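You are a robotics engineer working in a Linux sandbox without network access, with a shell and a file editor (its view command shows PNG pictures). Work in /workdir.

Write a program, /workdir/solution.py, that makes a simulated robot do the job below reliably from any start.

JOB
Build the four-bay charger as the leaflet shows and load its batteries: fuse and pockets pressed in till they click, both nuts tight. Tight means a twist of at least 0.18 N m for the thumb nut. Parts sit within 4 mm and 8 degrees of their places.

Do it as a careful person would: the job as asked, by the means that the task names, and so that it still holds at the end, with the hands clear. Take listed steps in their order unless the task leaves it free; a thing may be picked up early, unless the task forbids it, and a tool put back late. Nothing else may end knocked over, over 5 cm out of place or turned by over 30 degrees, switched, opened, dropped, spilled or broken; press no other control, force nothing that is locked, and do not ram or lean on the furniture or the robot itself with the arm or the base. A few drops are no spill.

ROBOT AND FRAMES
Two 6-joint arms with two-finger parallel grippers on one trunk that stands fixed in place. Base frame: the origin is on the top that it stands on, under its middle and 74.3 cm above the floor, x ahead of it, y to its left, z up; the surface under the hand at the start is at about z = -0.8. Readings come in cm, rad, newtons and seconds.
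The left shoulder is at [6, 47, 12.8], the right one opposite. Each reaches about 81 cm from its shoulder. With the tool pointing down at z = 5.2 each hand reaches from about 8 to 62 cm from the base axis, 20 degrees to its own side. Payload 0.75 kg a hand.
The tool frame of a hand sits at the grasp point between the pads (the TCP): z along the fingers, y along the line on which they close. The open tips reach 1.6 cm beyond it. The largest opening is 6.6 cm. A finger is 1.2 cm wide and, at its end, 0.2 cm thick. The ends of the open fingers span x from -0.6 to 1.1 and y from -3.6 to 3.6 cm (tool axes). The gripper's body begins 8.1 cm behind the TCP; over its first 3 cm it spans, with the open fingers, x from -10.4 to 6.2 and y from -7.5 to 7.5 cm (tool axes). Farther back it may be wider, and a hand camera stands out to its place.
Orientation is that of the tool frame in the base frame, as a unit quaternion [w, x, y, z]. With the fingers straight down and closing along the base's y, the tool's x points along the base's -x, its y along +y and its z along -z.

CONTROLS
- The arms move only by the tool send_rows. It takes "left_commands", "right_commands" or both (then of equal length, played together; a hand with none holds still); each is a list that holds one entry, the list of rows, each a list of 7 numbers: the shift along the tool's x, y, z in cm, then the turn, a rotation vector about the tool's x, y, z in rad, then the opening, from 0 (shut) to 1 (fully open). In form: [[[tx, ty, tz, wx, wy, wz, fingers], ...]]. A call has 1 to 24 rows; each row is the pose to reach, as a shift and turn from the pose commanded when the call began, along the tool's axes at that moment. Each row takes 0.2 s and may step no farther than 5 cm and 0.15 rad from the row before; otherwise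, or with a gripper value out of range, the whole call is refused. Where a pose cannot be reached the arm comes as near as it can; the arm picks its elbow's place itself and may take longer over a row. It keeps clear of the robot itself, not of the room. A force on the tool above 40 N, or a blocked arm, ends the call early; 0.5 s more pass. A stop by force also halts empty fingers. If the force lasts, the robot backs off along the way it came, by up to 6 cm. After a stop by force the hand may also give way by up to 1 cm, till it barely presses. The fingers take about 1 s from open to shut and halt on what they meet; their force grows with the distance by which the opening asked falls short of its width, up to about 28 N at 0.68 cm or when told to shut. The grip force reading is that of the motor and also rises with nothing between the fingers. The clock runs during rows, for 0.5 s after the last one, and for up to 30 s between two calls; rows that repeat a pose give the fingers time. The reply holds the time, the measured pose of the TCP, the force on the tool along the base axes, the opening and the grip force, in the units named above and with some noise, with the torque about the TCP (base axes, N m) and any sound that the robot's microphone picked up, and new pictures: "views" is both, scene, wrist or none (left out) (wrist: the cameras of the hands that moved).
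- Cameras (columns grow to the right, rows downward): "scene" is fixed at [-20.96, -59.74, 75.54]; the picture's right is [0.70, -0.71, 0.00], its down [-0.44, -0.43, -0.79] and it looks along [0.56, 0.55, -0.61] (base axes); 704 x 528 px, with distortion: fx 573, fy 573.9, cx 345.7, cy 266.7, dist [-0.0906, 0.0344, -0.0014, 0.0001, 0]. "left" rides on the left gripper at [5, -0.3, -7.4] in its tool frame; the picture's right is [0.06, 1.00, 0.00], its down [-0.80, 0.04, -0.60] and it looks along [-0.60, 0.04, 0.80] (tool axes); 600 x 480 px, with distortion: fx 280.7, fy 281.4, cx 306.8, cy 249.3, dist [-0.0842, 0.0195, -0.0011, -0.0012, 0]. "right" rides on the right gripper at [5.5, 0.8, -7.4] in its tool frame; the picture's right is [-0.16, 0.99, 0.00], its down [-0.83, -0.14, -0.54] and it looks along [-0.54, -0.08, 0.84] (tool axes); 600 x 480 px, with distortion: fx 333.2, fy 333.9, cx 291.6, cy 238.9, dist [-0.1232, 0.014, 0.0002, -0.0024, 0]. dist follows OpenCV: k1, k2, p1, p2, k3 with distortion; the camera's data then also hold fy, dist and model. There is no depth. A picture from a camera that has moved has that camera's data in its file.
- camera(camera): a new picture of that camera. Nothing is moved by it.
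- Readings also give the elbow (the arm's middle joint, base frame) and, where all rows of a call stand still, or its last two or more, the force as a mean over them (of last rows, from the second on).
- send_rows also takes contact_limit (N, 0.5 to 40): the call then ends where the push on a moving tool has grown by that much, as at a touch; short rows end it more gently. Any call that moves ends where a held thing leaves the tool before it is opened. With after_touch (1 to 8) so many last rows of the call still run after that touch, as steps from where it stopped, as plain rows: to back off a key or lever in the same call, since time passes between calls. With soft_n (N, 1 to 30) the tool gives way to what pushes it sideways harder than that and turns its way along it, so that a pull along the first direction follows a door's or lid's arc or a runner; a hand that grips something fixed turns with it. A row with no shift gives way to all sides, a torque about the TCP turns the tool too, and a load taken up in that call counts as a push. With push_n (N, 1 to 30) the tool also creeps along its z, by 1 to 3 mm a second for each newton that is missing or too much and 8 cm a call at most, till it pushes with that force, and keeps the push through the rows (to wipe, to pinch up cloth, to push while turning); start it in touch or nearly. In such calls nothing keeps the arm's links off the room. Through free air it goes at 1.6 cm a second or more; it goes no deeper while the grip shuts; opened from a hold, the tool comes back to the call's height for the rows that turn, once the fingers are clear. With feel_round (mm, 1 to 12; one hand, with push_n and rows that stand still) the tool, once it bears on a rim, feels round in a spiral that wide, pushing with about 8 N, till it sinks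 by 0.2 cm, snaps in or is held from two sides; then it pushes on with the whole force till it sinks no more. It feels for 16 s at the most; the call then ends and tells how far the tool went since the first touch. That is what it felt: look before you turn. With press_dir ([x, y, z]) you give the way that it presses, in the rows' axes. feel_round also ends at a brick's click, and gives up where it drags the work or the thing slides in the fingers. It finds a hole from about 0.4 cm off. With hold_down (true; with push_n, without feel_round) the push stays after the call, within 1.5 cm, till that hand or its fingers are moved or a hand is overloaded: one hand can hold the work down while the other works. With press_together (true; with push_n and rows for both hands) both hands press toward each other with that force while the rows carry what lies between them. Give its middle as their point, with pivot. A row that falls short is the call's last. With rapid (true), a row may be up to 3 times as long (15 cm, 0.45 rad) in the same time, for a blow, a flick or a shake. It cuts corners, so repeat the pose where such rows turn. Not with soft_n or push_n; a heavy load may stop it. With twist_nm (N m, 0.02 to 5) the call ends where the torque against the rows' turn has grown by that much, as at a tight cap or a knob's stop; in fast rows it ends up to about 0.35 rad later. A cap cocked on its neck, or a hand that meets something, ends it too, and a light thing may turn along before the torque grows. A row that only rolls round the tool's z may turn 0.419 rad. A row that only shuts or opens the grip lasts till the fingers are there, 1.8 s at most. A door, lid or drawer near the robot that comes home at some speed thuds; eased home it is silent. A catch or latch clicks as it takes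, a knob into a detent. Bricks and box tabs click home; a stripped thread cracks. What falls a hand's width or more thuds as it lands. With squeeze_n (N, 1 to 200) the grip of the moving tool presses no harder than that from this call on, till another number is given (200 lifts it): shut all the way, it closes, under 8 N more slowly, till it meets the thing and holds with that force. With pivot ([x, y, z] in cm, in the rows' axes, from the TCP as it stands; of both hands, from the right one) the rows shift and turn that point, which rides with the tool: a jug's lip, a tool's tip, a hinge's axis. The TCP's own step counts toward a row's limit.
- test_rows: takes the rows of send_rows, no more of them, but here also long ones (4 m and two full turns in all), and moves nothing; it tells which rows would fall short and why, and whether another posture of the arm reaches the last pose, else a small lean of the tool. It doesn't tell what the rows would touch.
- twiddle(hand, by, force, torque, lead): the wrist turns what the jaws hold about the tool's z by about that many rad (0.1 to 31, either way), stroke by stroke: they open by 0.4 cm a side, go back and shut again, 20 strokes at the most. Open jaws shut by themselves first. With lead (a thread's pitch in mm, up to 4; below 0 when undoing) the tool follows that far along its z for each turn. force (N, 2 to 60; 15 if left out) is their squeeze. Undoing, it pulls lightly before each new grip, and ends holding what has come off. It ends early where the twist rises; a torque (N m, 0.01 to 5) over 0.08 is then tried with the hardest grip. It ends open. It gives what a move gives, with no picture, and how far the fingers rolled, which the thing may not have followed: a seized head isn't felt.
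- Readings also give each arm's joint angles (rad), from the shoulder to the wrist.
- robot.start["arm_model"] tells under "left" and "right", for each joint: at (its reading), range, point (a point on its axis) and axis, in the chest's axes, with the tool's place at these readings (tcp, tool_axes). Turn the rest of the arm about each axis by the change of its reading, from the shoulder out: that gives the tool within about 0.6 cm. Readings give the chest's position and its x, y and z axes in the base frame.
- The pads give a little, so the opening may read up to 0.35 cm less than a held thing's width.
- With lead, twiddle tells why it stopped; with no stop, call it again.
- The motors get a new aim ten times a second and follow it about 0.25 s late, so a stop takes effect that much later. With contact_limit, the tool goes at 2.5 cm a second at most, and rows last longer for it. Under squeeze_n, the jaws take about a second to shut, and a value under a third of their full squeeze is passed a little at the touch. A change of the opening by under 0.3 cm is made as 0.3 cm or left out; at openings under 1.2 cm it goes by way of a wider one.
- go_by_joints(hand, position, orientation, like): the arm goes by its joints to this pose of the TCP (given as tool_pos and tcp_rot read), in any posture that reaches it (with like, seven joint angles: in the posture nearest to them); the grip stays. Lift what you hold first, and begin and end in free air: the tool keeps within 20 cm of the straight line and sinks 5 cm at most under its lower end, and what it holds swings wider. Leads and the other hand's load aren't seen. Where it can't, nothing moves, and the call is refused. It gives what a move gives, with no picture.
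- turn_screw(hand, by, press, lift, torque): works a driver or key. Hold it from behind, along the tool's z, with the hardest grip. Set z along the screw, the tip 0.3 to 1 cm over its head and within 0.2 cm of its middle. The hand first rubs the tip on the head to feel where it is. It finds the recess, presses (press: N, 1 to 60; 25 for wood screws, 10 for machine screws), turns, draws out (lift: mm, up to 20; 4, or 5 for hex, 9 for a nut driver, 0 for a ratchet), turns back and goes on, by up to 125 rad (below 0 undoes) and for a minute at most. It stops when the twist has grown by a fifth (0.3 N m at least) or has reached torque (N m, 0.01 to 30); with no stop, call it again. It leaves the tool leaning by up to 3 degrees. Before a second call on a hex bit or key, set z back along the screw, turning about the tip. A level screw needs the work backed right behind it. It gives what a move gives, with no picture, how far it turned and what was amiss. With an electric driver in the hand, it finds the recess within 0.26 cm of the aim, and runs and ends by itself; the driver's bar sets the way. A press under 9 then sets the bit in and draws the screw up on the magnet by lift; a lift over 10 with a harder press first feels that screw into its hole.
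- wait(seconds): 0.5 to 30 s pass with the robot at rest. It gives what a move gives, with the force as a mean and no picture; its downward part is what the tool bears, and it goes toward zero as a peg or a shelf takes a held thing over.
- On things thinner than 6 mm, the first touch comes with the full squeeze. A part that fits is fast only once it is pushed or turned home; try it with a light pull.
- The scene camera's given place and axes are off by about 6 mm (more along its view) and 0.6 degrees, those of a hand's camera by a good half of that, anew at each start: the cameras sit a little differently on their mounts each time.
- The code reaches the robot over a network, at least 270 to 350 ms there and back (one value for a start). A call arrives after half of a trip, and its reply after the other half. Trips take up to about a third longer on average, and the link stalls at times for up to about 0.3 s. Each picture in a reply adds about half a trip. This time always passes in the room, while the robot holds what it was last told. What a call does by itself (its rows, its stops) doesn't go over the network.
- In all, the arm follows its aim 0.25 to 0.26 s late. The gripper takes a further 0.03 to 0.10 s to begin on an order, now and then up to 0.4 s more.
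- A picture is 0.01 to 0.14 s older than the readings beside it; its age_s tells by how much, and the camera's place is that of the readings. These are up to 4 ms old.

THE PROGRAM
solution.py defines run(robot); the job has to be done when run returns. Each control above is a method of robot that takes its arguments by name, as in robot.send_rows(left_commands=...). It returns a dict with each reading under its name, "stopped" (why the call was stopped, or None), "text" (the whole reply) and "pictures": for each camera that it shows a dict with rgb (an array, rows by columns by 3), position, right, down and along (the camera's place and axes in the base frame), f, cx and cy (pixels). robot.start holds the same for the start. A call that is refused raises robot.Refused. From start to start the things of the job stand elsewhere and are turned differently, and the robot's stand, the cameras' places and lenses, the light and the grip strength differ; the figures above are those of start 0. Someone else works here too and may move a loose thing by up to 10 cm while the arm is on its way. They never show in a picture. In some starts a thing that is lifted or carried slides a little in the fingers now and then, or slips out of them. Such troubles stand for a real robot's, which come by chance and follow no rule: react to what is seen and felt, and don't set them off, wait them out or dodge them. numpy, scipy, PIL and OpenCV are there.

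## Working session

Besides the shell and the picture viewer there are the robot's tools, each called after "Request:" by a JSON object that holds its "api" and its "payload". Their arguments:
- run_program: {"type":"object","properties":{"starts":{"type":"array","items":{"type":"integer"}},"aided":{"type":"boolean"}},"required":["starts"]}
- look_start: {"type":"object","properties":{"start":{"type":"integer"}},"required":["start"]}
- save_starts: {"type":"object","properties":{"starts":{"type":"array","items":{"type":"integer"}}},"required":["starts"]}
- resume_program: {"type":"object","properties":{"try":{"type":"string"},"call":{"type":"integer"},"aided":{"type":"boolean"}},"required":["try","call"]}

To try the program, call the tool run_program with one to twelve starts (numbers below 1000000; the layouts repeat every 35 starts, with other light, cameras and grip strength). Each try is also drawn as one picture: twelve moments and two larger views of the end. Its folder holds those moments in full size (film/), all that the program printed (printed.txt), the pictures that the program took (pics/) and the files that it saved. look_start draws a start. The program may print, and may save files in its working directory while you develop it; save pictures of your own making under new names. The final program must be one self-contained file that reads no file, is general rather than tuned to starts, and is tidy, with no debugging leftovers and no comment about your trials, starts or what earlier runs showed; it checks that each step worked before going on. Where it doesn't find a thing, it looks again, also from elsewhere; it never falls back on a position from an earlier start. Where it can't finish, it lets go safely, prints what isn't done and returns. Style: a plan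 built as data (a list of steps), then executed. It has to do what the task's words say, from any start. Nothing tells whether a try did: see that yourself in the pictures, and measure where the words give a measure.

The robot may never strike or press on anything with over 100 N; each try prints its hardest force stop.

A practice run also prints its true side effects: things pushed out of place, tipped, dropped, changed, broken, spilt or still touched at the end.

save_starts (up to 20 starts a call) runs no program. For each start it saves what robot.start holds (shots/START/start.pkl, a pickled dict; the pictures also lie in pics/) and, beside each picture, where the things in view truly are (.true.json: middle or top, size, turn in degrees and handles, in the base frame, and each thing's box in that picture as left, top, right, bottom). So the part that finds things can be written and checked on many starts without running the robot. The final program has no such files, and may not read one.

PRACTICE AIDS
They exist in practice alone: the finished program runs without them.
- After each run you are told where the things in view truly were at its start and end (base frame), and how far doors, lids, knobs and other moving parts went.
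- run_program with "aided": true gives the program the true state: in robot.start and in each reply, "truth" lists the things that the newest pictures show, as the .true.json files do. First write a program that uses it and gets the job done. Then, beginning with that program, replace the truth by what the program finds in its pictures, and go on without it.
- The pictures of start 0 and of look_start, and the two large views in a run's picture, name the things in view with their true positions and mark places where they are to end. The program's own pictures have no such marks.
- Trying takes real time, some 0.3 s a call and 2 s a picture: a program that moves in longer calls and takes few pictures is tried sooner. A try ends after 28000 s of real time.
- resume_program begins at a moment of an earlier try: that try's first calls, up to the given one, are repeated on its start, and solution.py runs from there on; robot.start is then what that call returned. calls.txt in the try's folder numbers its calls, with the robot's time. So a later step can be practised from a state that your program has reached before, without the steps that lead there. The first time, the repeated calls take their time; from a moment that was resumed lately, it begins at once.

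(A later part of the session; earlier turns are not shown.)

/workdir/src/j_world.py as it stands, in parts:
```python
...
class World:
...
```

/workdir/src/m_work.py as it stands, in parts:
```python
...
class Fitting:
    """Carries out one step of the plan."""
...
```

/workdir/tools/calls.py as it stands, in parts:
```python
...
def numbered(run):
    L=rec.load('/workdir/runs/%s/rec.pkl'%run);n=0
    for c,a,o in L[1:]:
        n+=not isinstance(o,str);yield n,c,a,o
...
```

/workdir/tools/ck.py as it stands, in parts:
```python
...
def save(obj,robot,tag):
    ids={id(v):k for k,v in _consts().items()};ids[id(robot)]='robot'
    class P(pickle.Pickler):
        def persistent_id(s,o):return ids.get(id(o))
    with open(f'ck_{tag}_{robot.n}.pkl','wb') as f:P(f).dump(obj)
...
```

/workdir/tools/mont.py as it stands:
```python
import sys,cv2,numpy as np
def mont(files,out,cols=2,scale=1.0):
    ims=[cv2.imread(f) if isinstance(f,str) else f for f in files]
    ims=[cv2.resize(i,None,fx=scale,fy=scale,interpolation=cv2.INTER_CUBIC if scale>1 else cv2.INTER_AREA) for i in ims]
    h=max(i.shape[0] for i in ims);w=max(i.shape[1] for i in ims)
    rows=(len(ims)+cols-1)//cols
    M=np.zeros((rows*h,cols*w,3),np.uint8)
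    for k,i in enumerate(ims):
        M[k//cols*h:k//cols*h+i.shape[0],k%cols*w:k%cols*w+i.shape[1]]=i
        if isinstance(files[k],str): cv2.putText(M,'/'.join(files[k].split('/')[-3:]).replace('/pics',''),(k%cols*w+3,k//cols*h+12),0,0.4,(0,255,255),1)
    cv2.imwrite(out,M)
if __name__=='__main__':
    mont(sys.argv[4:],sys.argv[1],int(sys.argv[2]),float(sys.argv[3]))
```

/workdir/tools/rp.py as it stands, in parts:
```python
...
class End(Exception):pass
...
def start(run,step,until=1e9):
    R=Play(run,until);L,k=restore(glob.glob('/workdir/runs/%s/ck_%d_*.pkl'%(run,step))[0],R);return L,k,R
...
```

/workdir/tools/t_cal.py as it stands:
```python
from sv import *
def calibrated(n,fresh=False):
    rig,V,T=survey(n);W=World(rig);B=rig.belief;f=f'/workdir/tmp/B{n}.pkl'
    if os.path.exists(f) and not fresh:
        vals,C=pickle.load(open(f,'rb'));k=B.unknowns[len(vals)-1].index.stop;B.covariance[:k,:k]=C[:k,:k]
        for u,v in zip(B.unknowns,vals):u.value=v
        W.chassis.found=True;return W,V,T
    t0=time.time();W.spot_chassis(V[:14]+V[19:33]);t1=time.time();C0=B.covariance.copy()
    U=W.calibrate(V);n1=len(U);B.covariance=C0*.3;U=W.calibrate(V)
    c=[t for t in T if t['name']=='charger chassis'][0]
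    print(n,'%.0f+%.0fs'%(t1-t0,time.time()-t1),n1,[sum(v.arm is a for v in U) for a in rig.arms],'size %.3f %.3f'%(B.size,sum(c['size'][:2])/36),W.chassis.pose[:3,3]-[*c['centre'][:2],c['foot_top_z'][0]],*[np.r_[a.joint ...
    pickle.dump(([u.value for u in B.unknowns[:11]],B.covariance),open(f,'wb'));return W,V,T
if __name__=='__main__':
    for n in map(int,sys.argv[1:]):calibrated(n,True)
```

```bash
cd /workdir/tools && cat tr.py dev.py rp.py ed.py stub.sh build.sh lg.sh
```

```text
"""dev only: logging hooks and a driver with checkpoints"""
from x import *
import dev,traceback
IMS=[];ROB=[None];LOG=open('log.txt','w')
def log(*a):print('%4d'%ROB[0].n,*a,file=LOG,flush=True)
dev.print=lambda *a:(log('!!',*a),print(ROB[0].n,*a))
def hook(cls,name,after=None,before=None):
    g=getattr(cls,name)
    def w(s,*a,**k):
        b=before(s,*a,**k) if before else None
        r=g(s,*a,**k)
        if after:after(s,r,b,*a,**k)
        return r
    setattr(cls,name,w)
LAST=[None];_fit=dev.fit
def fit2(*a,**k):LAST[:]=[_fit(*a,**k),a];return LAST[0]
MODELS={id(v.model):k for k,v in vars(dev).items() if isinstance(v,Kind)};MODELS.update({id(m):k for k,m in FINGERS.items()});SIG=open('sights.pkl','wb')
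pb=lambda b:(MODELS[id(b.model)],b.pose,b.size)
dev.fit=fit2
NAMES={'chassis':'charger chassis','cover':'charger cover','card':'circuit card','fan':'cooling fan','nut':'thumb nut','pack':'training pack','pocket':'battery pocket'}
def truth(t):
    T=[x for x in ROB[0].last.get('truth',[]) if x['name']==NAMES.get(t.kind.name,t.kind.name)]
    if not T:return ''
    m=t.body.middle;x=min(T,key=lambda x:norm(m-x['centre']));return '' if norm(m-x['centre'])>6 else 'T%s t%d'%((10*(m-x['centre'])).round().astype(int),x.get('tilt',0))
def a_sight(s,r,b,view,t,*a):
    if not s.terrain:return
    F=LAST[0];log('   sight',view.arm.side[0],t.kind.name,'ok' if r else 'FAIL','%.2f n%d s%.1f'%(F.match,F.points,F.strain),f(between(b,t.frame.local.value)),truth(t))
    A=LAST[1];pickle.dump((ROB[0].n,view.k,pb(A[1]),A[2],[pb(x) for x in A[3]]),SIG);SIG.flush()
    cv2.imwrite('o_%04d_%s_%s.jpg'%(ROB[0].n,view.arm.side[0],t.kind.name[:4]),overlay(view.picture,[F.body],view.fingers,1,False))
hook(Arm,'look',lambda s,r,b:setattr(r,'k',ROB[0].k))
hook(World,'sight',a_sight,lambda s,v,t,*a:t.frame.local.value)
def part(s):return '%s F%s w%.2f'%(f(between(s.target,s.thing.pose)),s.arm.force.round().astype(int),s.arm.width)
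tl=lambda P:round(angle(P[:3,2],-Z)/DEG)
hook(Fitting,'choose',lambda s,r,b:log('CARRY',s.step.kind.name,s.arm.side,'final' if s.move.final else 'via %s'%s.move.target[:2,3].round(),'from',s.thing.pose[:2,3].round(),'tilt',tl(s.thing.pose@s.move.grip),tl(s.target@s.move.grip),'w%.2f cost %.1f'%(s.move.width,s.move.cost)))
hook(Fitting,'grasp',lambda s,r,b:log('  grasp',f(between(s.thing.pose@s.move.grip,s.arm.tool.pose)),'w%.2f'%s.arm.width))
for n in('insert','lower','press','screw','check'):hook(Fitting,n,lambda s,r,b,n=n:log('  '+n,part(s)))
hook(Fitting,'release',None,lambda s,*a:log('  release',part(s)))
CUR=[None]
hook(World,'search',lambda s,r,b,*a:s.terrain and log('  search',[(x.kind.name,round(x.score,2),x.pose[:3,3].round(),x.pose[2,:3].round()) for x in sorted(r,key=lambda x:-x.score)[:3]]))
hook(World,'study',lambda s,r,b,t,*a:log('  study',t.found,part(CUR[0]),truth(t)))
def cur():return part(CUR[0]) if CUR[0] and CUR[0].arm and CUR[0].arm.held else ''
hook(Arm,'dip',lambda s,r,b,p,d:log('   dip %.2f'%d,cur()))
hook(Arm,'settle',lambda s,r,b,g,p,t:log('   settle',ROB[0].n-b,'%.3f'%s.astray(g,p)),lambda s,*a:ROB[0].n)
hook(Arm,'push',lambda s,r,b,*a,**k:log('   push',a,k,cur()))
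def a_call(s,r,b,c,**k):
    e=extra(r) if c not in('camera','test_rows') else ''
    if e:log('   >>',c,e)
hook(Rig,'call',a_call)
def begin(robot,ck=None):
    R=ROB[0]=Rec(robot)
    if ck:
        L,k=restore(glob.glob('/workdir/runs/'+ck+'_*.pkl')[0],R)
    else:
        L,k=Lookout(World(Rig(R))),0;L.survey();save((L,0),R,'0');log('size %.3f missing'%L.rig.belief.size,[t.kind.name for t in L.world.things if not t.found])
    return R,L,k
def drive(robot,ck=None,until=99):
    t0=time.process_time();R,L,k=begin(robot,ck)
    for i in range(k,min(len(PLAN),until)):
        log('STEP',i);CUR[0]=Fitting(L,PLAN[i])
        try:CUR[0].run()
        except Trouble as e:print('GAVE UP at step',i,e);break
        except Exception:traceback.print_exc(-3,sys.stdout);break
        save((L,i+1),R,str(i+1))
    else:print('DONE')
    tidy_up(L,CUR[0])
    print('cpu %.0f'%(time.process_time()-t0))
def tn():return [(t['name'][-5:],t['foot_top_z'][0],t['yaw']) for t in ROB[0].camera(camera=CUR[0].arm.side).get('truth',[]) if t['name'] in('thumb nut','charger chassis') and t['centre'][2]>3] if NUTLOG else ''
NUTLOG=0
hook(Fitting,'tighten',lambda s,r,b,*a:log('  tighten %.2f'%r,b,tn()),lambda s,*a:tn())
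hook(Arm,'roll',lambda s,r,b,t,**k:k and log('   roll %.1f'%t,'tw %.2f'%s.twist,s.force.round(),s.width,f(between(CUR[0].seat@CUR[0].move.grip,s.tool.pose)),tn()))
import glob,os,sys,pickle,time,json
sys.path.insert(0,'/workdir/tools')
for _f in sorted(glob.glob('/workdir/src/*.py')):
    exec(compile(open(_f).read(),_f,'exec'),globals())
from mont import mont
np.set_printoptions(linewidth=200,suppress=True,precision=2)
def overlay(pic,bodies,others=(),zoom=2,crop=True,size=None):
    O=[Outline(pic,b,[x for x in bodies if x is not b]+list(others),1500) for b in bodies]
    P=np.concatenate([o.pixel for o in O]+[np.zeros((0,2))])
    lo,hi=np.zeros(2,int),pic.extent
    if crop and len(P):
        lo=np.maximum(P.min(0)-18,0).astype(int);hi=np.minimum(P.max(0)+18,pic.extent).astype(int)
    if size: zoom=min(size/(hi-lo).max(),8)
    im=pic.raw[lo[1]:hi[1],lo[0]:hi[0],::-1]
    im=(255*(im/255.)**0.7).astype(np.uint8)
    im=cv2.resize(im,None,fx=zoom,fy=zoom,interpolation=cv2.INTER_CUBIC)
    for o in O:
        for p,c in zip(o.pixel,o.clear):
            q=((p-lo+.5)*zoom-.5)
            cv2.circle(im,(int(q[0]*16),int(q[1]*16)),10 if zoom>2.5 else 2,(0,0,255) if c else (0,255,0),-1,cv2.LINE_AA,4)
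    return im
def bundle(builder,P,free,views,rounds=4,cov=None,prior=0.15,verbose=True):
    """views: list of dict(pic,body,others[,guess,cov]); refines shape parameters P"""
    P0=dict(P)
    for r in range(rounds):
        M=Model(builder(P))
        D=[]
        for k in free:
            Q=dict(P);Q[k]+=1e-3
            D.append((np.concatenate([s.corners for s in builder(Q)])-M.corners)*1e3)
        D=np.array(D)
        H=np.eye(len(free))/prior**2;g=np.array([P0[k]-P[k] for k in free])/prior**2;ms=[]
        w=[2.5,1.8,1.2,1.0,.8,.8,.8,.8][r]
        for v in views:
            b=v.get('guess',v['body']);b=Body(M,b.pose,b.size);C=v.get('cov',cov)
            f=fit(v['pic'],b,C,v.get('others',()));v['body']=f.body;v['match']=f.match;ms.append(f.match)
            o=Outline(v['pic'],f.body,v.get('others',()),1200)
            if len(o)<8: continue
            off,st=o.peaks(v['pic'],5);sup=st*np.exp(-.5*(off/w)**2);bi=sup.argmax(1);rows=np.arange(len(o))
            W=sup[rows,bi]*o.worth/(0.35+0.1*np.bincount(o.edge)[o.edge]);res=off[rows,bi]
            e=M.edge_ends[o.edge]
            dP=D[:,e[:,0]]*(1-o.share[:,None])+D[:,e[:,1]]*o.share[:,None]
            Jp=np.einsum('knj,nj->nk',dP,o.pull[:,:3])*f.body.size
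            J=o.pull;Ci=np.linalg.inv(C+1e-10*np.eye(7));A=np.linalg.inv((J.T*W)@J+Ci);B=(Jp.T*W)@J
            d=np.r_[between(f.body.pose,b.pose),b.size-f.body.size]
            H+=(Jp.T*W)@Jp-B@A@B.T;g+=Jp.T@(W*res)-B@A@(J.T@(W*res)+Ci@d)
        d=np.linalg.solve(H,g)
        for k,x in zip(free,d):P[k]+=x
        if verbose:print('round',r,'match %.3f'%np.mean(ms),'step %.3f'%np.abs(d).max())
    sd=np.sqrt(np.diag(np.linalg.inv(H)))
    print(', '.join('%s=%.3f(%d)'%(k,P[k],round(s*1000)) for k,s in zip(free,sd)))
    return P
"""offline replay from a checkpoint: L,k,R=start(run,step); stops with End at call `until`"""
from calls import *
class End(Exception):pass
class Play:
    class Refused(Exception):pass
    def __init__(s,run,until=1e9):s.L=list(numbered(run));s.n=0;s.until=until;s.i=None;s.start=rec.unpack(rec.load('/workdir/runs/%s/rec.pkl'%run)[0][2])
    def __getattr__(s,c):
        def g(**a):
            if s.i is None:s.i=min([i+1 for i,e in enumerate(s.L) if e[0]==s.n] or [0])
            if s.n>=s.until or s.i>=len(s.L):raise End()
            n,m,_,o=s.L[s.i];s.i+=1;assert m==c,(n,m,c);s.n=n
            if isinstance(o,str):raise s.Refused(o)
            s.last=o;return rec.unpack(o)
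        return g
def start(run,step,until=1e9):
    R=Play(run,until);L,k=restore(glob.glob('/workdir/runs/%s/ck_%d_*.pkl'%(run,step))[0],R);return L,k,R
def upto(run,step,until):
    L,k,R=start(run,step,until);F=Fitting(L,PLAN[k])
    try:F.run()
    except End:pass
    return F
def wrap(cls,name,fn):
    g=getattr(cls,name)
    def w(s,*a,**k):r=g(s,*a,**k);fn(s,r,*a,**k);return r
    setattr(cls,name,w)
def terrain_map(W,k=7):
    H=(W.terrain.distances==0).sum(2);im=cv2.applyColorMap(np.clip(H*9,0,255).astype(np.uint8),cv2.COLORMAP_JET);im[H==0]=255
    im=cv2.resize(im,None,fx=k,fy=k,interpolation=cv2.INTER_NEAREST)
    for t in W.things:
        if t.found:cv2.polylines(im,[cv2.convexHull((((t.body.points(t.kind.model.corners)[:,:2]-Terrain.CELLS[0,0]+.5)*k)[:,::-1]).astype(np.int32))],True,(0,0,0),1)
    return np.ascontiguousarray(im[::-1,::-1])
def why(W,t):
    P=Planner(W,t);print(t.kind.name,t.pose[:3,3],'taking',np.isfinite(P.taking).sum(1),P.taking.min(1))
    tools=t.pose@P.grips.poses
    for k in np.argsort(tools[:,2,2])[:12:2]:
      for a in W.rig.arms:
        q=a.chain.solve(tools[k]);b=np.vstack([placed_balls(tools[k],a.hand_balls(P.grips.widths[k]+.9)),a.limb_balls(q)]);g=W.terrain.gaps(b);g2=Clutter([P.clutter.boxes]).gaps(b)
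        if a.chain.room(q)>-.1:print('  ',a.side,'room %.2f terrain %.2f(%d) boxes %.2f(%d) floor %.2f'%(a.chain.room(q),g.min(),g.argmin(),g2.min(),g2.argmin(),(b[:,2]-b[:,3]-W.floor).min()))
import glob
def sub(f,a,b,n=1):
    f=f if f.startswith('/') else '/workdir/'+f if '/' in f else glob.glob('/workdir/src/'+f+'*.py')[0]
    s=open(f).read();assert s.count(a)>=1,(f,a);assert n==0 or s.count(a)==1,('multiple',f,a);open(f,'w').write(s.replace(a,b))
#!/bin/bash
# usage: stub.sh 'python args for tr.drive'
cat > /workdir/solution.py <<F
import os;os.environ['OMP_NUM_THREADS']='1'
import sys;sys.path.insert(0,'/workdir/tools')
import tr
def run(robot):tr.drive(robot,$1)
F
#!/bin/bash
cd /workdir; python - <<'F'
import glob,re
s='\n\n\n'.join(open(f).read().strip('\n') for f in sorted(glob.glob('src/*.py')))+'\n'
open('solution.py','w').write(s);compile(s,'solution.py','exec');print(len(s.split('\n')),'lines')
F
#!/bin/bash
# lg.sh RUN from [to]: compact log
awk -v a=${2:-0} -v b=${3:-99999} '$1>=a && $1<=b' /workdir/runs/$1/log.txt | sed -E 's/ +/ /g; s/\[ /[/g; s/ \]/]/g; s/([0-9])\.([] ])/\1\2/g' | grep -Ev '^ ?[0-9]+ (release|insert|lower|press) ' | cut -c1-${W:-170}
```

```bash
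cd /workdir/tools && cat ck.py rec.py calls.py z.py; df -h /workdir | tail -1; du -sh ../runs; ls ../runs | tail -8
```

```text
"""dev only: checkpoints of the program's state"""
from dev import *
import dev,io
from rec import Rec
def _consts():
    G=vars(dev);D={k:v for k,v in G.items() if isinstance(v,Kind)}
    D.update({'step%d'%i:s for i,s in enumerate(G.get('PLAN',[]))});return D
def save(obj,robot,tag):
    ids={id(v):k for k,v in _consts().items()};ids[id(robot)]='robot'
    class P(pickle.Pickler):
        def persistent_id(s,o):return ids.get(id(o))
    with open(f'ck_{tag}_{robot.n}.pkl','wb') as f:P(f).dump(obj)
def restore(path,robot):
    D=dict(_consts(),robot=robot)
    class U(pickle.Unpickler):
        def persistent_load(s,k):return D[k]
    if robot is not None:robot.n=int(path.split('_')[-1][:-4])
    return U(open(path,'rb')).load()
"""dev only: wraps the robot, records every call"""
import pickle,cv2,numpy as np,time
def pack(o):
    o=dict(o);P={}
    for k,p in o.get('pictures',{}).items():
        p=dict(p);p['rgb']=cv2.imencode('.png',np.ascontiguousarray(p['rgb']),[cv2.IMWRITE_PNG_COMPRESSION,1])[1];P[k]=p
    o['pictures']=P;return o
def unpack(o):
    o=dict(o);o['pictures']={k:dict(p,rgb=cv2.imdecode(p['rgb'],1)) for k,p in o.get('pictures',{}).items()};return o
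class Rec:
    def __init__(s,r):
        s.r=r;s.start=r.start;s.Refused=r.Refused;s.f=open('rec.pkl','wb');s.n=0;s.k=-1;s.last=r.start;s.put('start',{},r.start)
    def put(s,n,a,o): s.k+=1;pickle.dump((n,a,pack(o) if isinstance(o,dict) else o),s.f);s.f.flush()
    def __getattr__(s,n):
        def f(**a):
            try:o=getattr(s.r,n)(**a)
            except s.Refused as e: s.put(n,a,str(e));raise
            s.n+=1;s.last=o;s.put(n,a,o);return o
        return f
def load(path):
    f=open(path,'rb');L=[]
    try:
        while 1:L.append(pickle.load(f))
    except (EOFError,pickle.UnpicklingError):return L
class Replay:
    class Refused(Exception):pass
    def __init__(s,path):s.L=load(path);s.start=unpack(s.L[0][2]);s.i=0
    def __getattr__(s,n):
        def f(**a):
            s.i+=1;m,_,o=s.L[s.i];assert m==n,(s.i,m,n)
            if isinstance(o,str):raise s.Refused(o)
            return unpack(o)
        return f
"""python calls.py RUN from to : readings of recorded calls"""
from x import *
import rec
def numbered(run):
    L=rec.load('/workdir/runs/%s/rec.pkl'%run);n=0
    for c,a,o in L[1:]:
        n+=not isinstance(o,str);yield n,c,a,o
if __name__=='__main__':
  for n,c,a,o in numbered(sys.argv[1]):
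    if int(sys.argv[2])<=n<=int(sys.argv[3]):
        if isinstance(o,str):print(n,c,'REFUSED',o);continue
        s=a.get('hand') or a.get('camera') or ('left' if 'left_commands' in a else 'right');R=a.get(s+'_commands',[[]])[0]
        print(n,c,s,len(R),np.round(R[-1],2) if R else '',{k:v for k,v in a.items() if k in('push_n','feel_round','twist_nm')} or '',*[o.get(s+k,'') for k in('_tool_pos','_ft_force','_grip_width','_grasp_force')],extra(o)[:300] if c!='camera' else '')
"""zoom: python z.py RUN call[:NAME] ..."""
from t_sight import *
ims=[];want=[a.split(':') for a in sys.argv[2:]]
for n,name,pic,g,C,o in sights('/workdir/runs/'+sys.argv[1]):
    if any(int(w[0])==n and (len(w)<2 or w[1]==name) for w in want):
        F=fit(pic,g,C,o,rivals=4);G=fit(pic,F.body,C,o,rivals=4);ims+=pair(pic,F.body,o,600)
        print(n,name,'%.2f s%.1f'%(F.match,F.strain),between(g.pose,F.body.pose)*[10,10,10,57,57,57],'col %.2f'%Surface(pic,F.body,o).match(),'| %.2f'%G.match,between(F.body.pose,G.body.pose)*[10,10,10,57,57,57])
strip(ims,int(os.environ.get('H',450)))
/dev/vda        252G  5.7G   76G   7% /
3.7G	../runs
031_start10
032_start10
033_start10
034_start10
035_start1
035_start2
035_start3
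035_start4
```

```bash
cd /workdir/tools && cat x.py; cat > /tmp/t.py <<'F'
from calls import *
for run in ('035_start1','033_start10'):
    last={}
    for n,c,a,o in numbered(run):
        if isinstance(o,str):continue
        T=o.get('truth',[])
        P=[t for t in T if t['name']=='battery pocket' and t['centre'][2]>4];C=[t for t in T if t['name']=='charger cover']
        if len(P)==4 and C:last=(n,P,C[0])
    n,P,C=last;print(run,n,C)
    for p in P:print((np.array(p['centre'])-C['centre'])@rot(Z*C['yaw']*DEG),p['yaw']-C['yaw'],p.get('tilt'))
F
OMP_NUM_THREADS=1 python - < /tmp/t.py; grep -h '!!' ../runs/03[35]*/log.txt | cut -c1-120 | uniq -f1 | head -40
```

```text
"""dev only: experiment helpers"""
from ck import *
class Ex:
    def __init__(s,robot,path):
        s.robot=Rec(robot);s.L=restore('/workdir/runs/'+path,s.robot);s.W=s.L.world;s.rig=s.L.rig;s.B=s.rig.belief;s.ims=[]
    def see(s,a,*ts,keep=True):
        v=a.look();o='  see'
        for t in ts:
            r0=t.frame.local.value;r=s.W.sight(v,t,.4)
            o+=' %s %s %s'%(t.kind.name,r and (round(r.match,2),r.points,round(r.strain,1)),f(between(r0,t.frame.local.value)))
        print(o)
        if keep:s.ims.append(overlay(v.picture,[t.body.seen_from(a.camera.pose) for t in ts],v.fingers,1,False))
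    def gl(s,a,T,pace=1.,quiet=False,**k):
        o=a.glide(T,pace,**k)
        if not quiet:print('  glide',f(between(T,a.tool.pose)),a.force,o['stopped'] or '',extra(o))
    def pick(s,t,m,up=3):
        a=m.arm;a.opening=min(m.width+2,6.6);s.L.go(a,a.angles_for(t.pose@m.grip@pose(-5*Z)));s.see(a,t)
        s.gl(a,t.pose@m.grip@pose(-2.5*Z),quiet=1);s.gl(a,t.pose@m.grip,.5)
        o=a.set_opening(0);print('shut',a.width,round(m.width,2),extra(o))
        t.frame.attach(a.tool);a.held=t;t.frame.loosen(spread(.15,3),a.tool.pose@pose(PINCH))
        s.gl(a,shifted(a.tool.pose,up*Z),.5,quiet=1);s.see(a,t)
    def done(s):mont(s.ims,'/workdir/tmp/a.png',4,.7)
def f(d):return np.r_[d[:3]*10,d[3:]/DEG].round(1)
def extra(o):return ' / '.join(l for l in o['text'].split('\n') if not l.startswith(('left_','right_','chest','time','left joints','right joints','stops so far')))
 862 !! The pocket: it slipped in the fingers.
1187 !! The pack: it is not to be found.
1253 !! The pack: no grip brings it to its seat.
 261 !! The capacitor: it is not where it was.
 411 !! The cover: the left arm finds no clear way.
 694 !! The pocket: it is not to be seen in the fingers.
1009 !! The pack: it slipped in the fingers.
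1027 !! The pack: no grip brings it to its seat.
 442 !! The nut: it came down on the rim.
 484 !! The nut: the fingers did not get hold of it.
 583 !! The nut: the work is not where it was.
 682 !! The nut: it is not to be found.
 525 !! The nut: the fingers did not get hold of it.
 595 !! The nut: it is not to be found.
 870 !! The nut: no grip brings it to its seat.
 228 !! The capacitor: no grip brings it to its seat.Traceback (most recent call last):
  File "<stdin>", line 9, in <module>
ValueError: not enough values to unpack (expected 3, got 0)
```

```bash
cd /workdir/tools && grep -n STEP ../runs/035_start1/log.txt | tail -6; W=130 ./lg.sh 035_start1 890 1012 | head -90
```

```text
442: 749 STEP 12
488: 817 STEP 13
534: 887 STEP 14
572: 941 STEP 15
600: 968 STEP 16
628: 999 STEP 17
 891 sight l pocket ok 0.76 n216 s0.9 [0.1 0.5 -1 0.3 0.3 0] 
 894 grasp [0 0 -0.8 0 -0.2 0] w3.35
 896 sight l pocket ok 0.79 n318 s0.9 [0.5 0.9 0.3 0.7 -0.1 -0.1] 
 900 sight l pocket ok 0.83 n322 s0.2 [-0 0.1 0 -0 0 0.3] 
 903 dip 0.24 [1.3 -2.2 -1.1 -0.4 0 1.5] F[-3 2 20] w3.35
 906 CARRY pocket left final from [11 30] tilt 53 37 w2.38 cost 6.1
 909 sight l pocket ok 0.64 n309 s2.8 [-0.6 -0.6 1 1.3 1.6 0.1] 
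 912 dip 0.12 
 913 grasp [-0.3 0 3.4 0 0.8 -0] w2.34
 915 sight l pocket ok 0.48 n500 s0.9 [0.2 -0.5 -0.3 -1.1 -0.4 -0.5] 
 919 sight l cover ok 0.82 n142 s1.5 [-0 -0 0 -0 0 -0] T[-5 -2 1] t0
 919 sight l pocket ok 0.54 n488 s1.8 [2.3 0.1 -0.7 0.4 -4.8 0.4] 
 921 sight r cover ok 0.59 n260 s1.4 [-0 0 -0 0 0 0] T[-5 -2 1] t0
 921 sight r pocket ok 0.68 n383 s1.5 [0.6 -0.1 1 -0.2 -0.5 0.1] 
 925 settle 3 0.018
 927 sight l cover ok 0.81 n111 s1.3 [-0 0 -0 -0 0 -0] T[-5 -2 1] t0
 927 sight r cover ok 0.55 n232 s2.1 [-0 0 -0 0 0 -0] T[-5 -2 1] t0
 927 sight r pocket ok 0.63 n330 s3.9 [-1.5 0.1 -1.5 0 0 0.3] 
 927 sight l pocket ok 0.62 n506 s3.4 [1 0 0.3 0.2 -0.5 -0.2] 
 931 settle 4 0.044
 932 dip 1.54 [-0.2 -0.7 6.5 -0.1 0.3 -0.1] F[-2 4 0] w2.34
 934 sight l cover ok 0.84 n87 s1.6 [-0 -0 0 -0 0 -0] T[-4 -2 1] t0
 934 sight r cover ok 0.59 n226 s1.3 [-0 0 -0 0 0 -0] T[-4 -2 1] t0
 934 sight r pocket ok 0.64 n257 s1.3 [0.3 -0 -1.4 -0 -0.9 0.3] 
 934 sight l pocket ok 0.60 n475 s2.6 [1 0.1 0.4 0.3 -0.3 -0.2] 
 935 >> send_rows heard: snap
 936 push (12,) {} [0.9 -0.6 0.3 -0 -1.1 0.1] F[0 2 0] w2.34
 941 sight l cover ok 0.89 n167 s1.6 [-0 0 -0 0 0 0] T[-5 -2 1] t0
 941 sight r cover ok 0.61 n260 s1.3 [0 0 -0 -0 -0 0] T[-5 -2 1] t0
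 941 sight r pocket ok 0.71 n296 s1.3 [-1 -0.1 -0.4 -0.7 0.3 0] 
 941 sight l pocket ok 0.70 n289 s2.7 [0.7 0.2 0.6 0.4 -0.2 -0.1] 
 941 check [0.7 -0.4 0.6 -0.3 -1 -0.1] F[3 -6 0] w4.33
 941 STEP 15
 941 CARRY pack right final from [36 -26] tilt 37 38 w1.53 cost 5.6
 945 sight r pack ok 0.77 n322 s1.5 [0.1 -0.1 0.9 0.3 0.4 0.3] T[-5 -1 1] t0
 948 grasp [0.5 -0 0.4 0 0.1 -0] w1.52
 950 sight r pack ok 0.77 n171 s1.5 [-5.6 -0.1 -0.6 0 4.5 -1.4] T[-5 -4 -1] t1
 953 sight r cover ok 0.77 n112 s1.4 [0 0 -0 0 -0 0] T[-4 -2 1] t0
 953 sight r pack ok 0.76 n169 s1.7 [-3.9 -0.4 0 -0.3 3.1 0.6] T[-5 -3 0] t4
 956 sight l cover ok 0.48 n195 s1.4 [0 -0 -0 -0 -0 -0] T[-5 -2 1] t0
 956 sight l pack ok 0.70 n502 s1.6 [1 1.3 1.9 1 -0.4 0.4] T[-5 -4 2] t4
 957 settle 0 0.074
 959 sight r cover ok 0.78 n112 s0.8 [0 -0 -0 -0 -0 -0] T[-5 -2 1] t0
 959 sight l cover ok 0.45 n194 s1.5 [0 -0 -0 0 -0 -0] T[-5 -2 1] t0
 959 sight l pack ok 0.70 n448 s1.3 [1 -0 -0.5 -0 -0.7 0.1] T[-5 -4 2] t1
 959 sight r pack ok 0.80 n173 s1.7 [-0.1 0 -0 -0 -0.1 0.3] T[-5 -3 2] t1
 959 settle 0 0.031
 960 dip 0.95 [1.1 0.3 16.1 -0.2 -1.4 0.5] F[-4 -6 -3] w1.48
 962 sight r cover ok 0.77 n113 s0.7 [0 0 -0 0 -0 -0] T[-5 -2 1] t0
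 962 sight l cover ok 0.47 n192 s1.2 [0 0 -0 0 -0 -0] T[-5 -2 1] t0
 962 sight l pack ok 0.71 n378 s0.8 [0.3 0.1 0.6 0 -0.1 0.1] T[-5 -3 3] t1
 962 sight r pack ok 0.79 n174 s1.1 [-0.1 -0 -0.1 -0 -0.1 0.1] T[-5 -3 3] t1
 968 sight r cover ok 0.70 n174 s1.2 [0 0 0 0 -0 -0] T[-5 -2 1] t0
 968 sight l cover ok 0.47 n195 s0.6 [0 0 -0 0 -0 -0] T[-5 -2 1] t0
 968 sight l pack ok 0.75 n439 s1.8 [0.3 0 -2.5 -0.7 -0.4 -1.2] T[-4 -4 0] t0
 968 sight r pack ok 0.84 n319 s3.4 [-1.8 -1.1 1.7 0.2 0.3 0.9] T[-5 -3 2] t0
 968 check [0.5 0.7 -0.1 -0.6 -0.4 -0.2] F[3 4 -2] w3.51
 968 STEP 16
 968 CARRY pack right final from [31 -25] tilt 15 15 w1.53 cost 3.8
 972 sight r pack ok 0.79 n327 s0.7 [-1.1 0.3 -0.2 0.1 -0.2 0.2] T[-6 -1 0] t0
 975 grasp [-0.7 -0 -0.1 0 0.1 -0] w1.52
 977 sight r pack ok 0.77 n163 s1.1 [4.8 -0.4 0.4 -0.3 -3.1 0.6] T[-7 -4 0] t1
 980 sight r cover ok 0.82 n134 s0.7 [0 0 0 0 -0 -0] T[-5 -2 1] t0
 980 sight r pack ok 0.82 n170 s1.5 [-2.9 0.1 -0.6 0.1 2.3 -0.5] T[-6 -2 -1] t4
 983 sight l cover ok 0.69 n205 s1.8 [0 0 -0 0 -0 -0] T[-5 -2 1] t0
 983 sight l pack ok 0.70 n442 s2.6 [0.5 1.9 1.9 1.4 -0.3 -0.3] T[-5 -3 2] t4
 988 settle 4 0.092
 990 sight r cover ok 0.82 n144 s1.1 [0 -0 -0 -0 -0 0] T[-5 -2 1] t0
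 990 sight l cover ok 0.71 n206 s1.8 [0 0 0 0 -0 -0] T[-5 -2 1] t0
 990 sight l pack ok 0.70 n407 s2.9 [-0.1 -0.3 0.3 -0.3 0.4 -0] T[-4 -3 1] t2
 990 sight r pack ok 0.66 n224 s2.0 [-0.1 0.3 -0.3 0.2 -0.1 0.4] T[-4 -3 1] t2
 990 settle 0 0.036
 991 dip 1.62 [-0.2 0.6 20.2 -0.4 0.3 0.2] F[-3 -7 3] w1.52
 993 sight r cover ok 0.82 n160 s0.9 [0 -0 -0 -0 -0 0] T[-5 -2 1] t0
 993 sight l cover ok 0.71 n206 s1.3 [0 0 0 0 -0 -0] T[-5 -2 1] t0
 993 sight l pack ok 0.70 n380 s2.7 [0.1 0.3 1.1 0.2 -0.1 0] T[-4 -3 2] t1
 993 sight r pack ok 0.66 n194 s1.8 [-0 0.2 -0.4 0.1 -0 0.2] T[-4 -3 2] t1
 999 sight r cover ok 0.84 n185 s1.5 [-0 0 0 0 0 -0] T[-5 -2 1] t0
 999 sight l cover ok 0.70 n209 s1.0 [0 0 -0 0 -0 -0] T[-5 -2 1] t0
 999 sight l pack ok 0.79 n387 s2.0 [1.1 0.2 -0.2 0.8 -0.8 -0.4] T[-4 -3 2] t0
 999 sight r pack ok 0.73 n401 s1.4 [-0.1 0.4 -0.5 -0 0.2 0.6] T[-4 -3 2] t0
 999 check [0.1 2.8 0 1.2 -0.3 0.3] F[0 2 -3] w3.51
 999 STEP 17
 999 CARRY pack right final from [41 -27] tilt 15 15 w1.53 cost 3.9
1003 sight r pack ok 0.81 n251 s0.6 [0.3 0.1 -0.4 0.1 -0.1 -0.5] T[-6 -2 0] t0
1006 grasp [0.8 -0 1.8 0 0.3 -0] w1.52
1008 sight r pack ok 0.80 n135 s0.8 [2.9 -0.4 0.4 -0.4 -1.8 0.4] T[-5 0 -1] t1
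1009 >> send_rows stopped in row 5 (right hand): the held thing left the tool; the commanded pose is now the measured one
1009 !! The pack: it slipped in the fingers.
1010 sight r pack FAIL 0.11 n88 s1.1 [0 0 0 0 0 0] 
```

```bash
cd /workdir/tools && grep -hE '^ *[0-9]+ +dip [0-9.]+ *$' ../runs/03[345]*/log.txt | awk '{print $3}' | sort -n | tail -12 | tr '\n' ' '; echo; W=200 ./lg.sh 035_start1 1010 1030; for r in 035_start2 035_start3 033_start10; do echo $r; grep -E 'search|study|STEP' ../runs/$r/log.txt | tail -9 | sed -E 's/array|np.float64| +//g' | cut -c1-150; done; W=150 ./lg.sh 035_start1 684 700
```

```text
0.16 0.16 0.16 0.17 0.21 0.22 0.24 0.25 0.35 0.40 0.51 0.74 
1010 sight r pack FAIL 0.11 n88 s1.1 [0 0 0 0 0 0] 
1010 sight r pack FAIL 0.08 n210 s0.8 [0 0 0 0 0 0] 
1027 search [('pack', 0.36, array([42., -26., 0]), array([0., -1., -0])), ('pack', 0.33, array([41., -24., 2]), array([-1., 0., 0])), ('pack', 0.32, array([57., -11., 0]), array([0., 1., 0]))]
1027 !! The pack: no grip brings it to its seat.
1028 !! The pack: no grip brings it to its seat.
1029 !! The pack: no grip brings it to its seat.
1029 !! The pack: no grip brings it to its seat.
1029 !! The pack: no grip brings it to its seat.
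1029 !! The pack: no grip brings it to its seat.
1029 !! The pack: no grip brings it to its seat.
1029 !! The pack: no grip brings it to its seat.
1029 !! The pack: no grip brings it to its seat.
1029 !! The pack: no grip brings it to its seat.
1029 !! The pack: no grip brings it to its seat.
035_start2
907search[('nut',0.13,([64.,-9.,-0.]),([0.,-0.,1.])),('nut',0.12,([66.,-4.,1.]),([-0.,1.,0.])),('nut',0.12,([54.,6.,1.]),([-0.,1.,-0.]))]
960search[('nut',0.14,([66.,-55.,-0.]),([0.,0.,1.])),('nut',0.14,([54.,11.,1.]),([0.,1.,0.])),('nut',0.13,([58.,16.,1.]),([-0.,1.,-0.]))]
1019search[('nut',0.19,([55.,-0.,1.]),([-0.,1.,0.])),('nut',0.12,([54.,6.,1.]),([0.,1.,0.])),('nut',0.12,([55.,-7.,1.]),([-0.,1.,-0.]))]
1076search[('nut',0.17,([68.,-3.,1.]),([0.,1.,0.])),('nut',0.11,([55.,-7.,1.]),([-0.,1.,0.])),('nut',0.11,([54.,11.,1.]),([-0.,1.,-0.]))]
1130search[('nut',0.21,([70.,-20.,-0.]),([0.,-0.,1.])),('nut',0.12,([64.,16.,1.]),([-0.,1.,-0.])),('nut',0.12,([56.,-7.,1.]),([0.,1.,-0.]))]
1183search[('nut',0.16,([54.,13.,1.]),([0.,1.,-0.])),('nut',0.12,([55.,-1.,1.]),([-0.,1.,0.])),('nut',0.12,([55.,-7.,1.]),([-0.,1.,-0.]))]
1236search[('nut',0.25,([68.,-5.,1.]),([-0.,-0.,-1.])),('nut',0.17,([66.,-10.,1.]),([0.,1.,0.])),('nut',0.14,([53.,10.,1.]),([-0.,1.,-0.]))]
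1289search[('nut',0.13,([31.,12.,0.]),([-0.,1.,0.])),('nut',0.12,([55.,0.,1.]),([0.,1.,-0.])),('nut',0.12,([54.,6.,1.]),([-0.,1.,-0.]))]
1346search[('nut',0.12,([53.,11.,1.]),([-0.,1.,0.])),('nut',0.12,([69.,-3.,1.]),([0.,1.,-0.])),('nut',0.11,([53.,70.,1.]),([0.,0.,-1.]))]
035_start3
595search[('nut',0.22,([46.,-49.,-0.]),([0.,-0.,1.])),('nut',0.2,([65.,-59.,1.]),([0.,0.,-1.])),('nut',0.19,([46.,-49.,1.]),([-0.,-0.,-1.]))]
612search[('nut',0.19,([13.,1.,1.]),([0.,1.,-0.])),('nut',0.09,([14.,3.,-1.]),([-0.,0.,1.])),('nut',0.08,([13.,3.,1.]),([0.,-0.,-1.]))]
664search[('nut',0.34,([46.,-49.,2.]),([0.,-0.,-1.])),('nut',0.22,([46.,-49.,-0.]),([0.,-0.,1.])),('nut',0.15,([40.,-54.,1.]),([-0.,0.,-1.]))]
679search[('nut',0.18,([13.,2.,1.]),([0.,1.,0.])),('nut',0.09,([0.,-7.,1.]),([0.,1.,-0.])),('nut',0.09,([13.,2.,-1.]),([0.,-0.,1.]))]
729search[('nut',0.23,([46.,-49.,-0.]),([0.,-0.,1.])),('nut',0.21,([40.,-54.,-1.]),([-0.,-0.,1.])),('nut',0.21,([46.,-49.,1.]),([-0.,-0.,-1.]))]
745search[('nut',0.16,([13.,4.,0.]),([-0.,1.,-0.])),('nut',0.11,([13.,2.,-1.]),([-0.,-0.,1.])),('nut',0.11,([14.,2.,-1.]),([-0.,-0.,1.]))]
797search[('nut',0.23,([46.,-49.,-0.]),([0.,-0.,1.])),('nut',0.21,([46.,-49.,1.]),([0.,-0.,-1.])),('nut',0.18,([13.,2.,1.]),([-0.,1.,0.]))]
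814search[('nut',0.1,([13.,3.,-1.]),([0.,0.,1.])),('nut',0.1,([13.,3.,1.]),([0.,0.,-1.])),('nut',0.09,([14.,3.,1.]),([-0.,1.,-0.]))]
870search[('nut',0.45,([47.,-49.,2.]),([0.,-0.,-1.])),('nut',0.23,([47.,-49.,-0.]),([0.,-0.,1.])),('nut',0.15,([40.,-54.,-1.]),([0.,-0.,1.]))]
033_start10
1073studyTrue[-0.50.71.3-0.50.30.1]F[270]w6.59T[2-1-2]t0
1073STEP16
1094STEP17
1134studyTrue[-1.2-6.30.9-4.3-0.60.2]F[-111]w6.59T[-1-1-2]t0
1156studyTrue[-1.8-1.11.2-0.0.2-0.4]F[102]w6.59T[1-1-2]t0
1156STEP18
1187studyFalse[3.3-2.90.6-2.3-9.5-1.4]F[-4-6-2]w6.59T[0-2-12]t28
1201search[('pack',0.16,([26.,-28.,0.]),([0.,0.,1.])),('pack',0.08,([37.,3.,0.]),([0.,0.,1.])),('pack',0.06,([6.,-2.,7.]),([0.,0.,-1.]))]
1253search[('pack',0.52,([20.,-29.,0.]),([0.,1.,0.])),('pack',0.31,([14.,-31.,0.]),([0.,0.,1.])),('pack',0.29,([54.,-15.,7.]),([-0.,0.,-1.]))]
 685 sight l pocket ok 0.73 n298 s1.5 [0.5 0.4 -0 0.1 -0.5 0.9] 
 688 dip 0.40 
 689 grasp [-3.3 -0 4.4 0 -1 0] w3.39
 691 sight l pocket ok 0.58 n350 s1.0 [-1.2 1.7 0.1 -0.1 0.2 1] 
 694 sight l pocket FAIL 0.24 n344 s1.7 [0 0 0 0 0 0] 
 694 sight l pocket FAIL 0.40 n478 s2.9 [0 0 0 0 0 0] 
 694 !! The pocket: it is not to be seen in the fingers.
 695 CARRY pocket left via [14 29] from [9 30] tilt 45 45 w3.35 cost 9.0
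 697 sight l pocket ok 0.60 n347 s2.9 [-0.5 -2.4 0.4 -3.6 1.1 -0.1] 
 700 dip 0.47 [-1.7 -2.7 2.2 -0.9 -0.3 -0.9] F[2 0 18] w3.31
```

```bash
cd /workdir && cp -r src /workdir/tmp/src_035 && cd tools && cat > /tmp/mk.py <<'F'
# cache the hunting test cases with the old code, before the checkpoints go stale
from rp import *
import dev
CASES=[]
def grab(run,step,until):
    L,k,R=start(run,step,until);T=[]
    g=Arm.look
    def lk(s):
        v=g(s);T.extend(R.last.get('truth',[]));return v
    Arm.look=lk
    def srch(s,rests,views,corners,most=10):
        names={id(v):k for k,v in vars(dev).items() if isinstance(v,Kind)}
        save((L,views,corners,rests[0].kind,T[-60:]),R,'x');os.rename(glob.glob('ck_x_*')[0],'/workdir/tmp/hunt_%s_%d.pkl'%(run,R.n));print(run,R.n,len(views));raise End()
    World.search=srch
    try:Fitting(L,PLAN[k]).run()
    except End:pass
    Arm.look=g
for a in (('035_start1',17,1100),('035_start2',9,700),('035_start3',10,700)):
    try:grab(*a)
    except Exception as e:print(a,repr(e))
F
grep STEP ../runs/035_start[23]/log.txt | tail -22 | grep -E ' (9|10)$'; OMP_NUM_THREADS=1 python - < /tmp/mk.py; cat t_det.py
```

```text
../runs/035_start2/log.txt: 416 STEP 9
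../runs/035_start2/log.txt: 682 STEP 10
../runs/035_start3/log.txt: 401 STEP 9
../runs/035_start3/log.txt: 516 STEP 10
The pack: it slipped in the fingers.
035_start1 1027 7
The nut: it came down on the rim.
The nut: the fingers did not get hold of it.
035_start2 501 7
The nut: the fingers did not get hold of it.
035_start3 541 7
from t_cal import *
NAMES={'cover':'charger cover','card':'circuit card','power supply':'power supply','fan':'cooling fan','capacitor':'capacitor','fuse':'fuse','nut':'thumb nut','pack':'training pack','pocket':'battery pocket','fuse holder':'fuse holder'}
def nearest(T,kind,P,size):
    m=carry(P,kind.model.middle*size);c=[t for t in T if t['name']==NAMES.get(kind.name)]
    if not c:return None,99
    t=min(c,key=lambda t:norm(m[:2]-t['centre'][:2]));return t,norm(m[:2]-t['centre'][:2])
def detect(W,V):
    F=[]
    for kinds in ([COVER,CARD_RACK,PACK_RACK],[PACK,CARD],[HOLDER,SUPPLY,FAN,CAPACITOR,FUSE,POCKET,NUT]):F+=W.search([USUAL_RESTS[k] for k in kinds],V,BENCH)
    return F
if __name__=='__main__':
  for n in map(int,sys.argv[1:]):
    W,V,T=calibrated(n);B=W.belief;t0=time.time();F=detect(W,V)
    s=''
    for kind in W.KIT:
        if kind is CHASSIS:continue
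        G=sorted([f for f in F if f.kind is kind],key=lambda f:-f.score);s+=' |'+kind.name[:6]+('!!' if W.missing(kind) else '')
        ch=[f for f in G if any(t.found and np.allclose(t.pose,f.pose) for t in W.things)];rest=[f for f in G if f not in ch and all(norm(f.pose[:2,3]-c.pose[:2,3])>1.5 for c in ch)]
        for f in ch:s+=' %d%s'%(100*f.score,'' if nearest(T,kind,f.pose,B.size)[1]<1.5 or kind in(POCKET,HOLDER,CARD_RACK,PACK_RACK) else '?(%d,%d)'%tuple(f.pose[:2,3]))
        if rest:s+=' [%d]'%(100*rest[0].score)
    print(n,'%.0fs'%(time.time()-t0),s)
```

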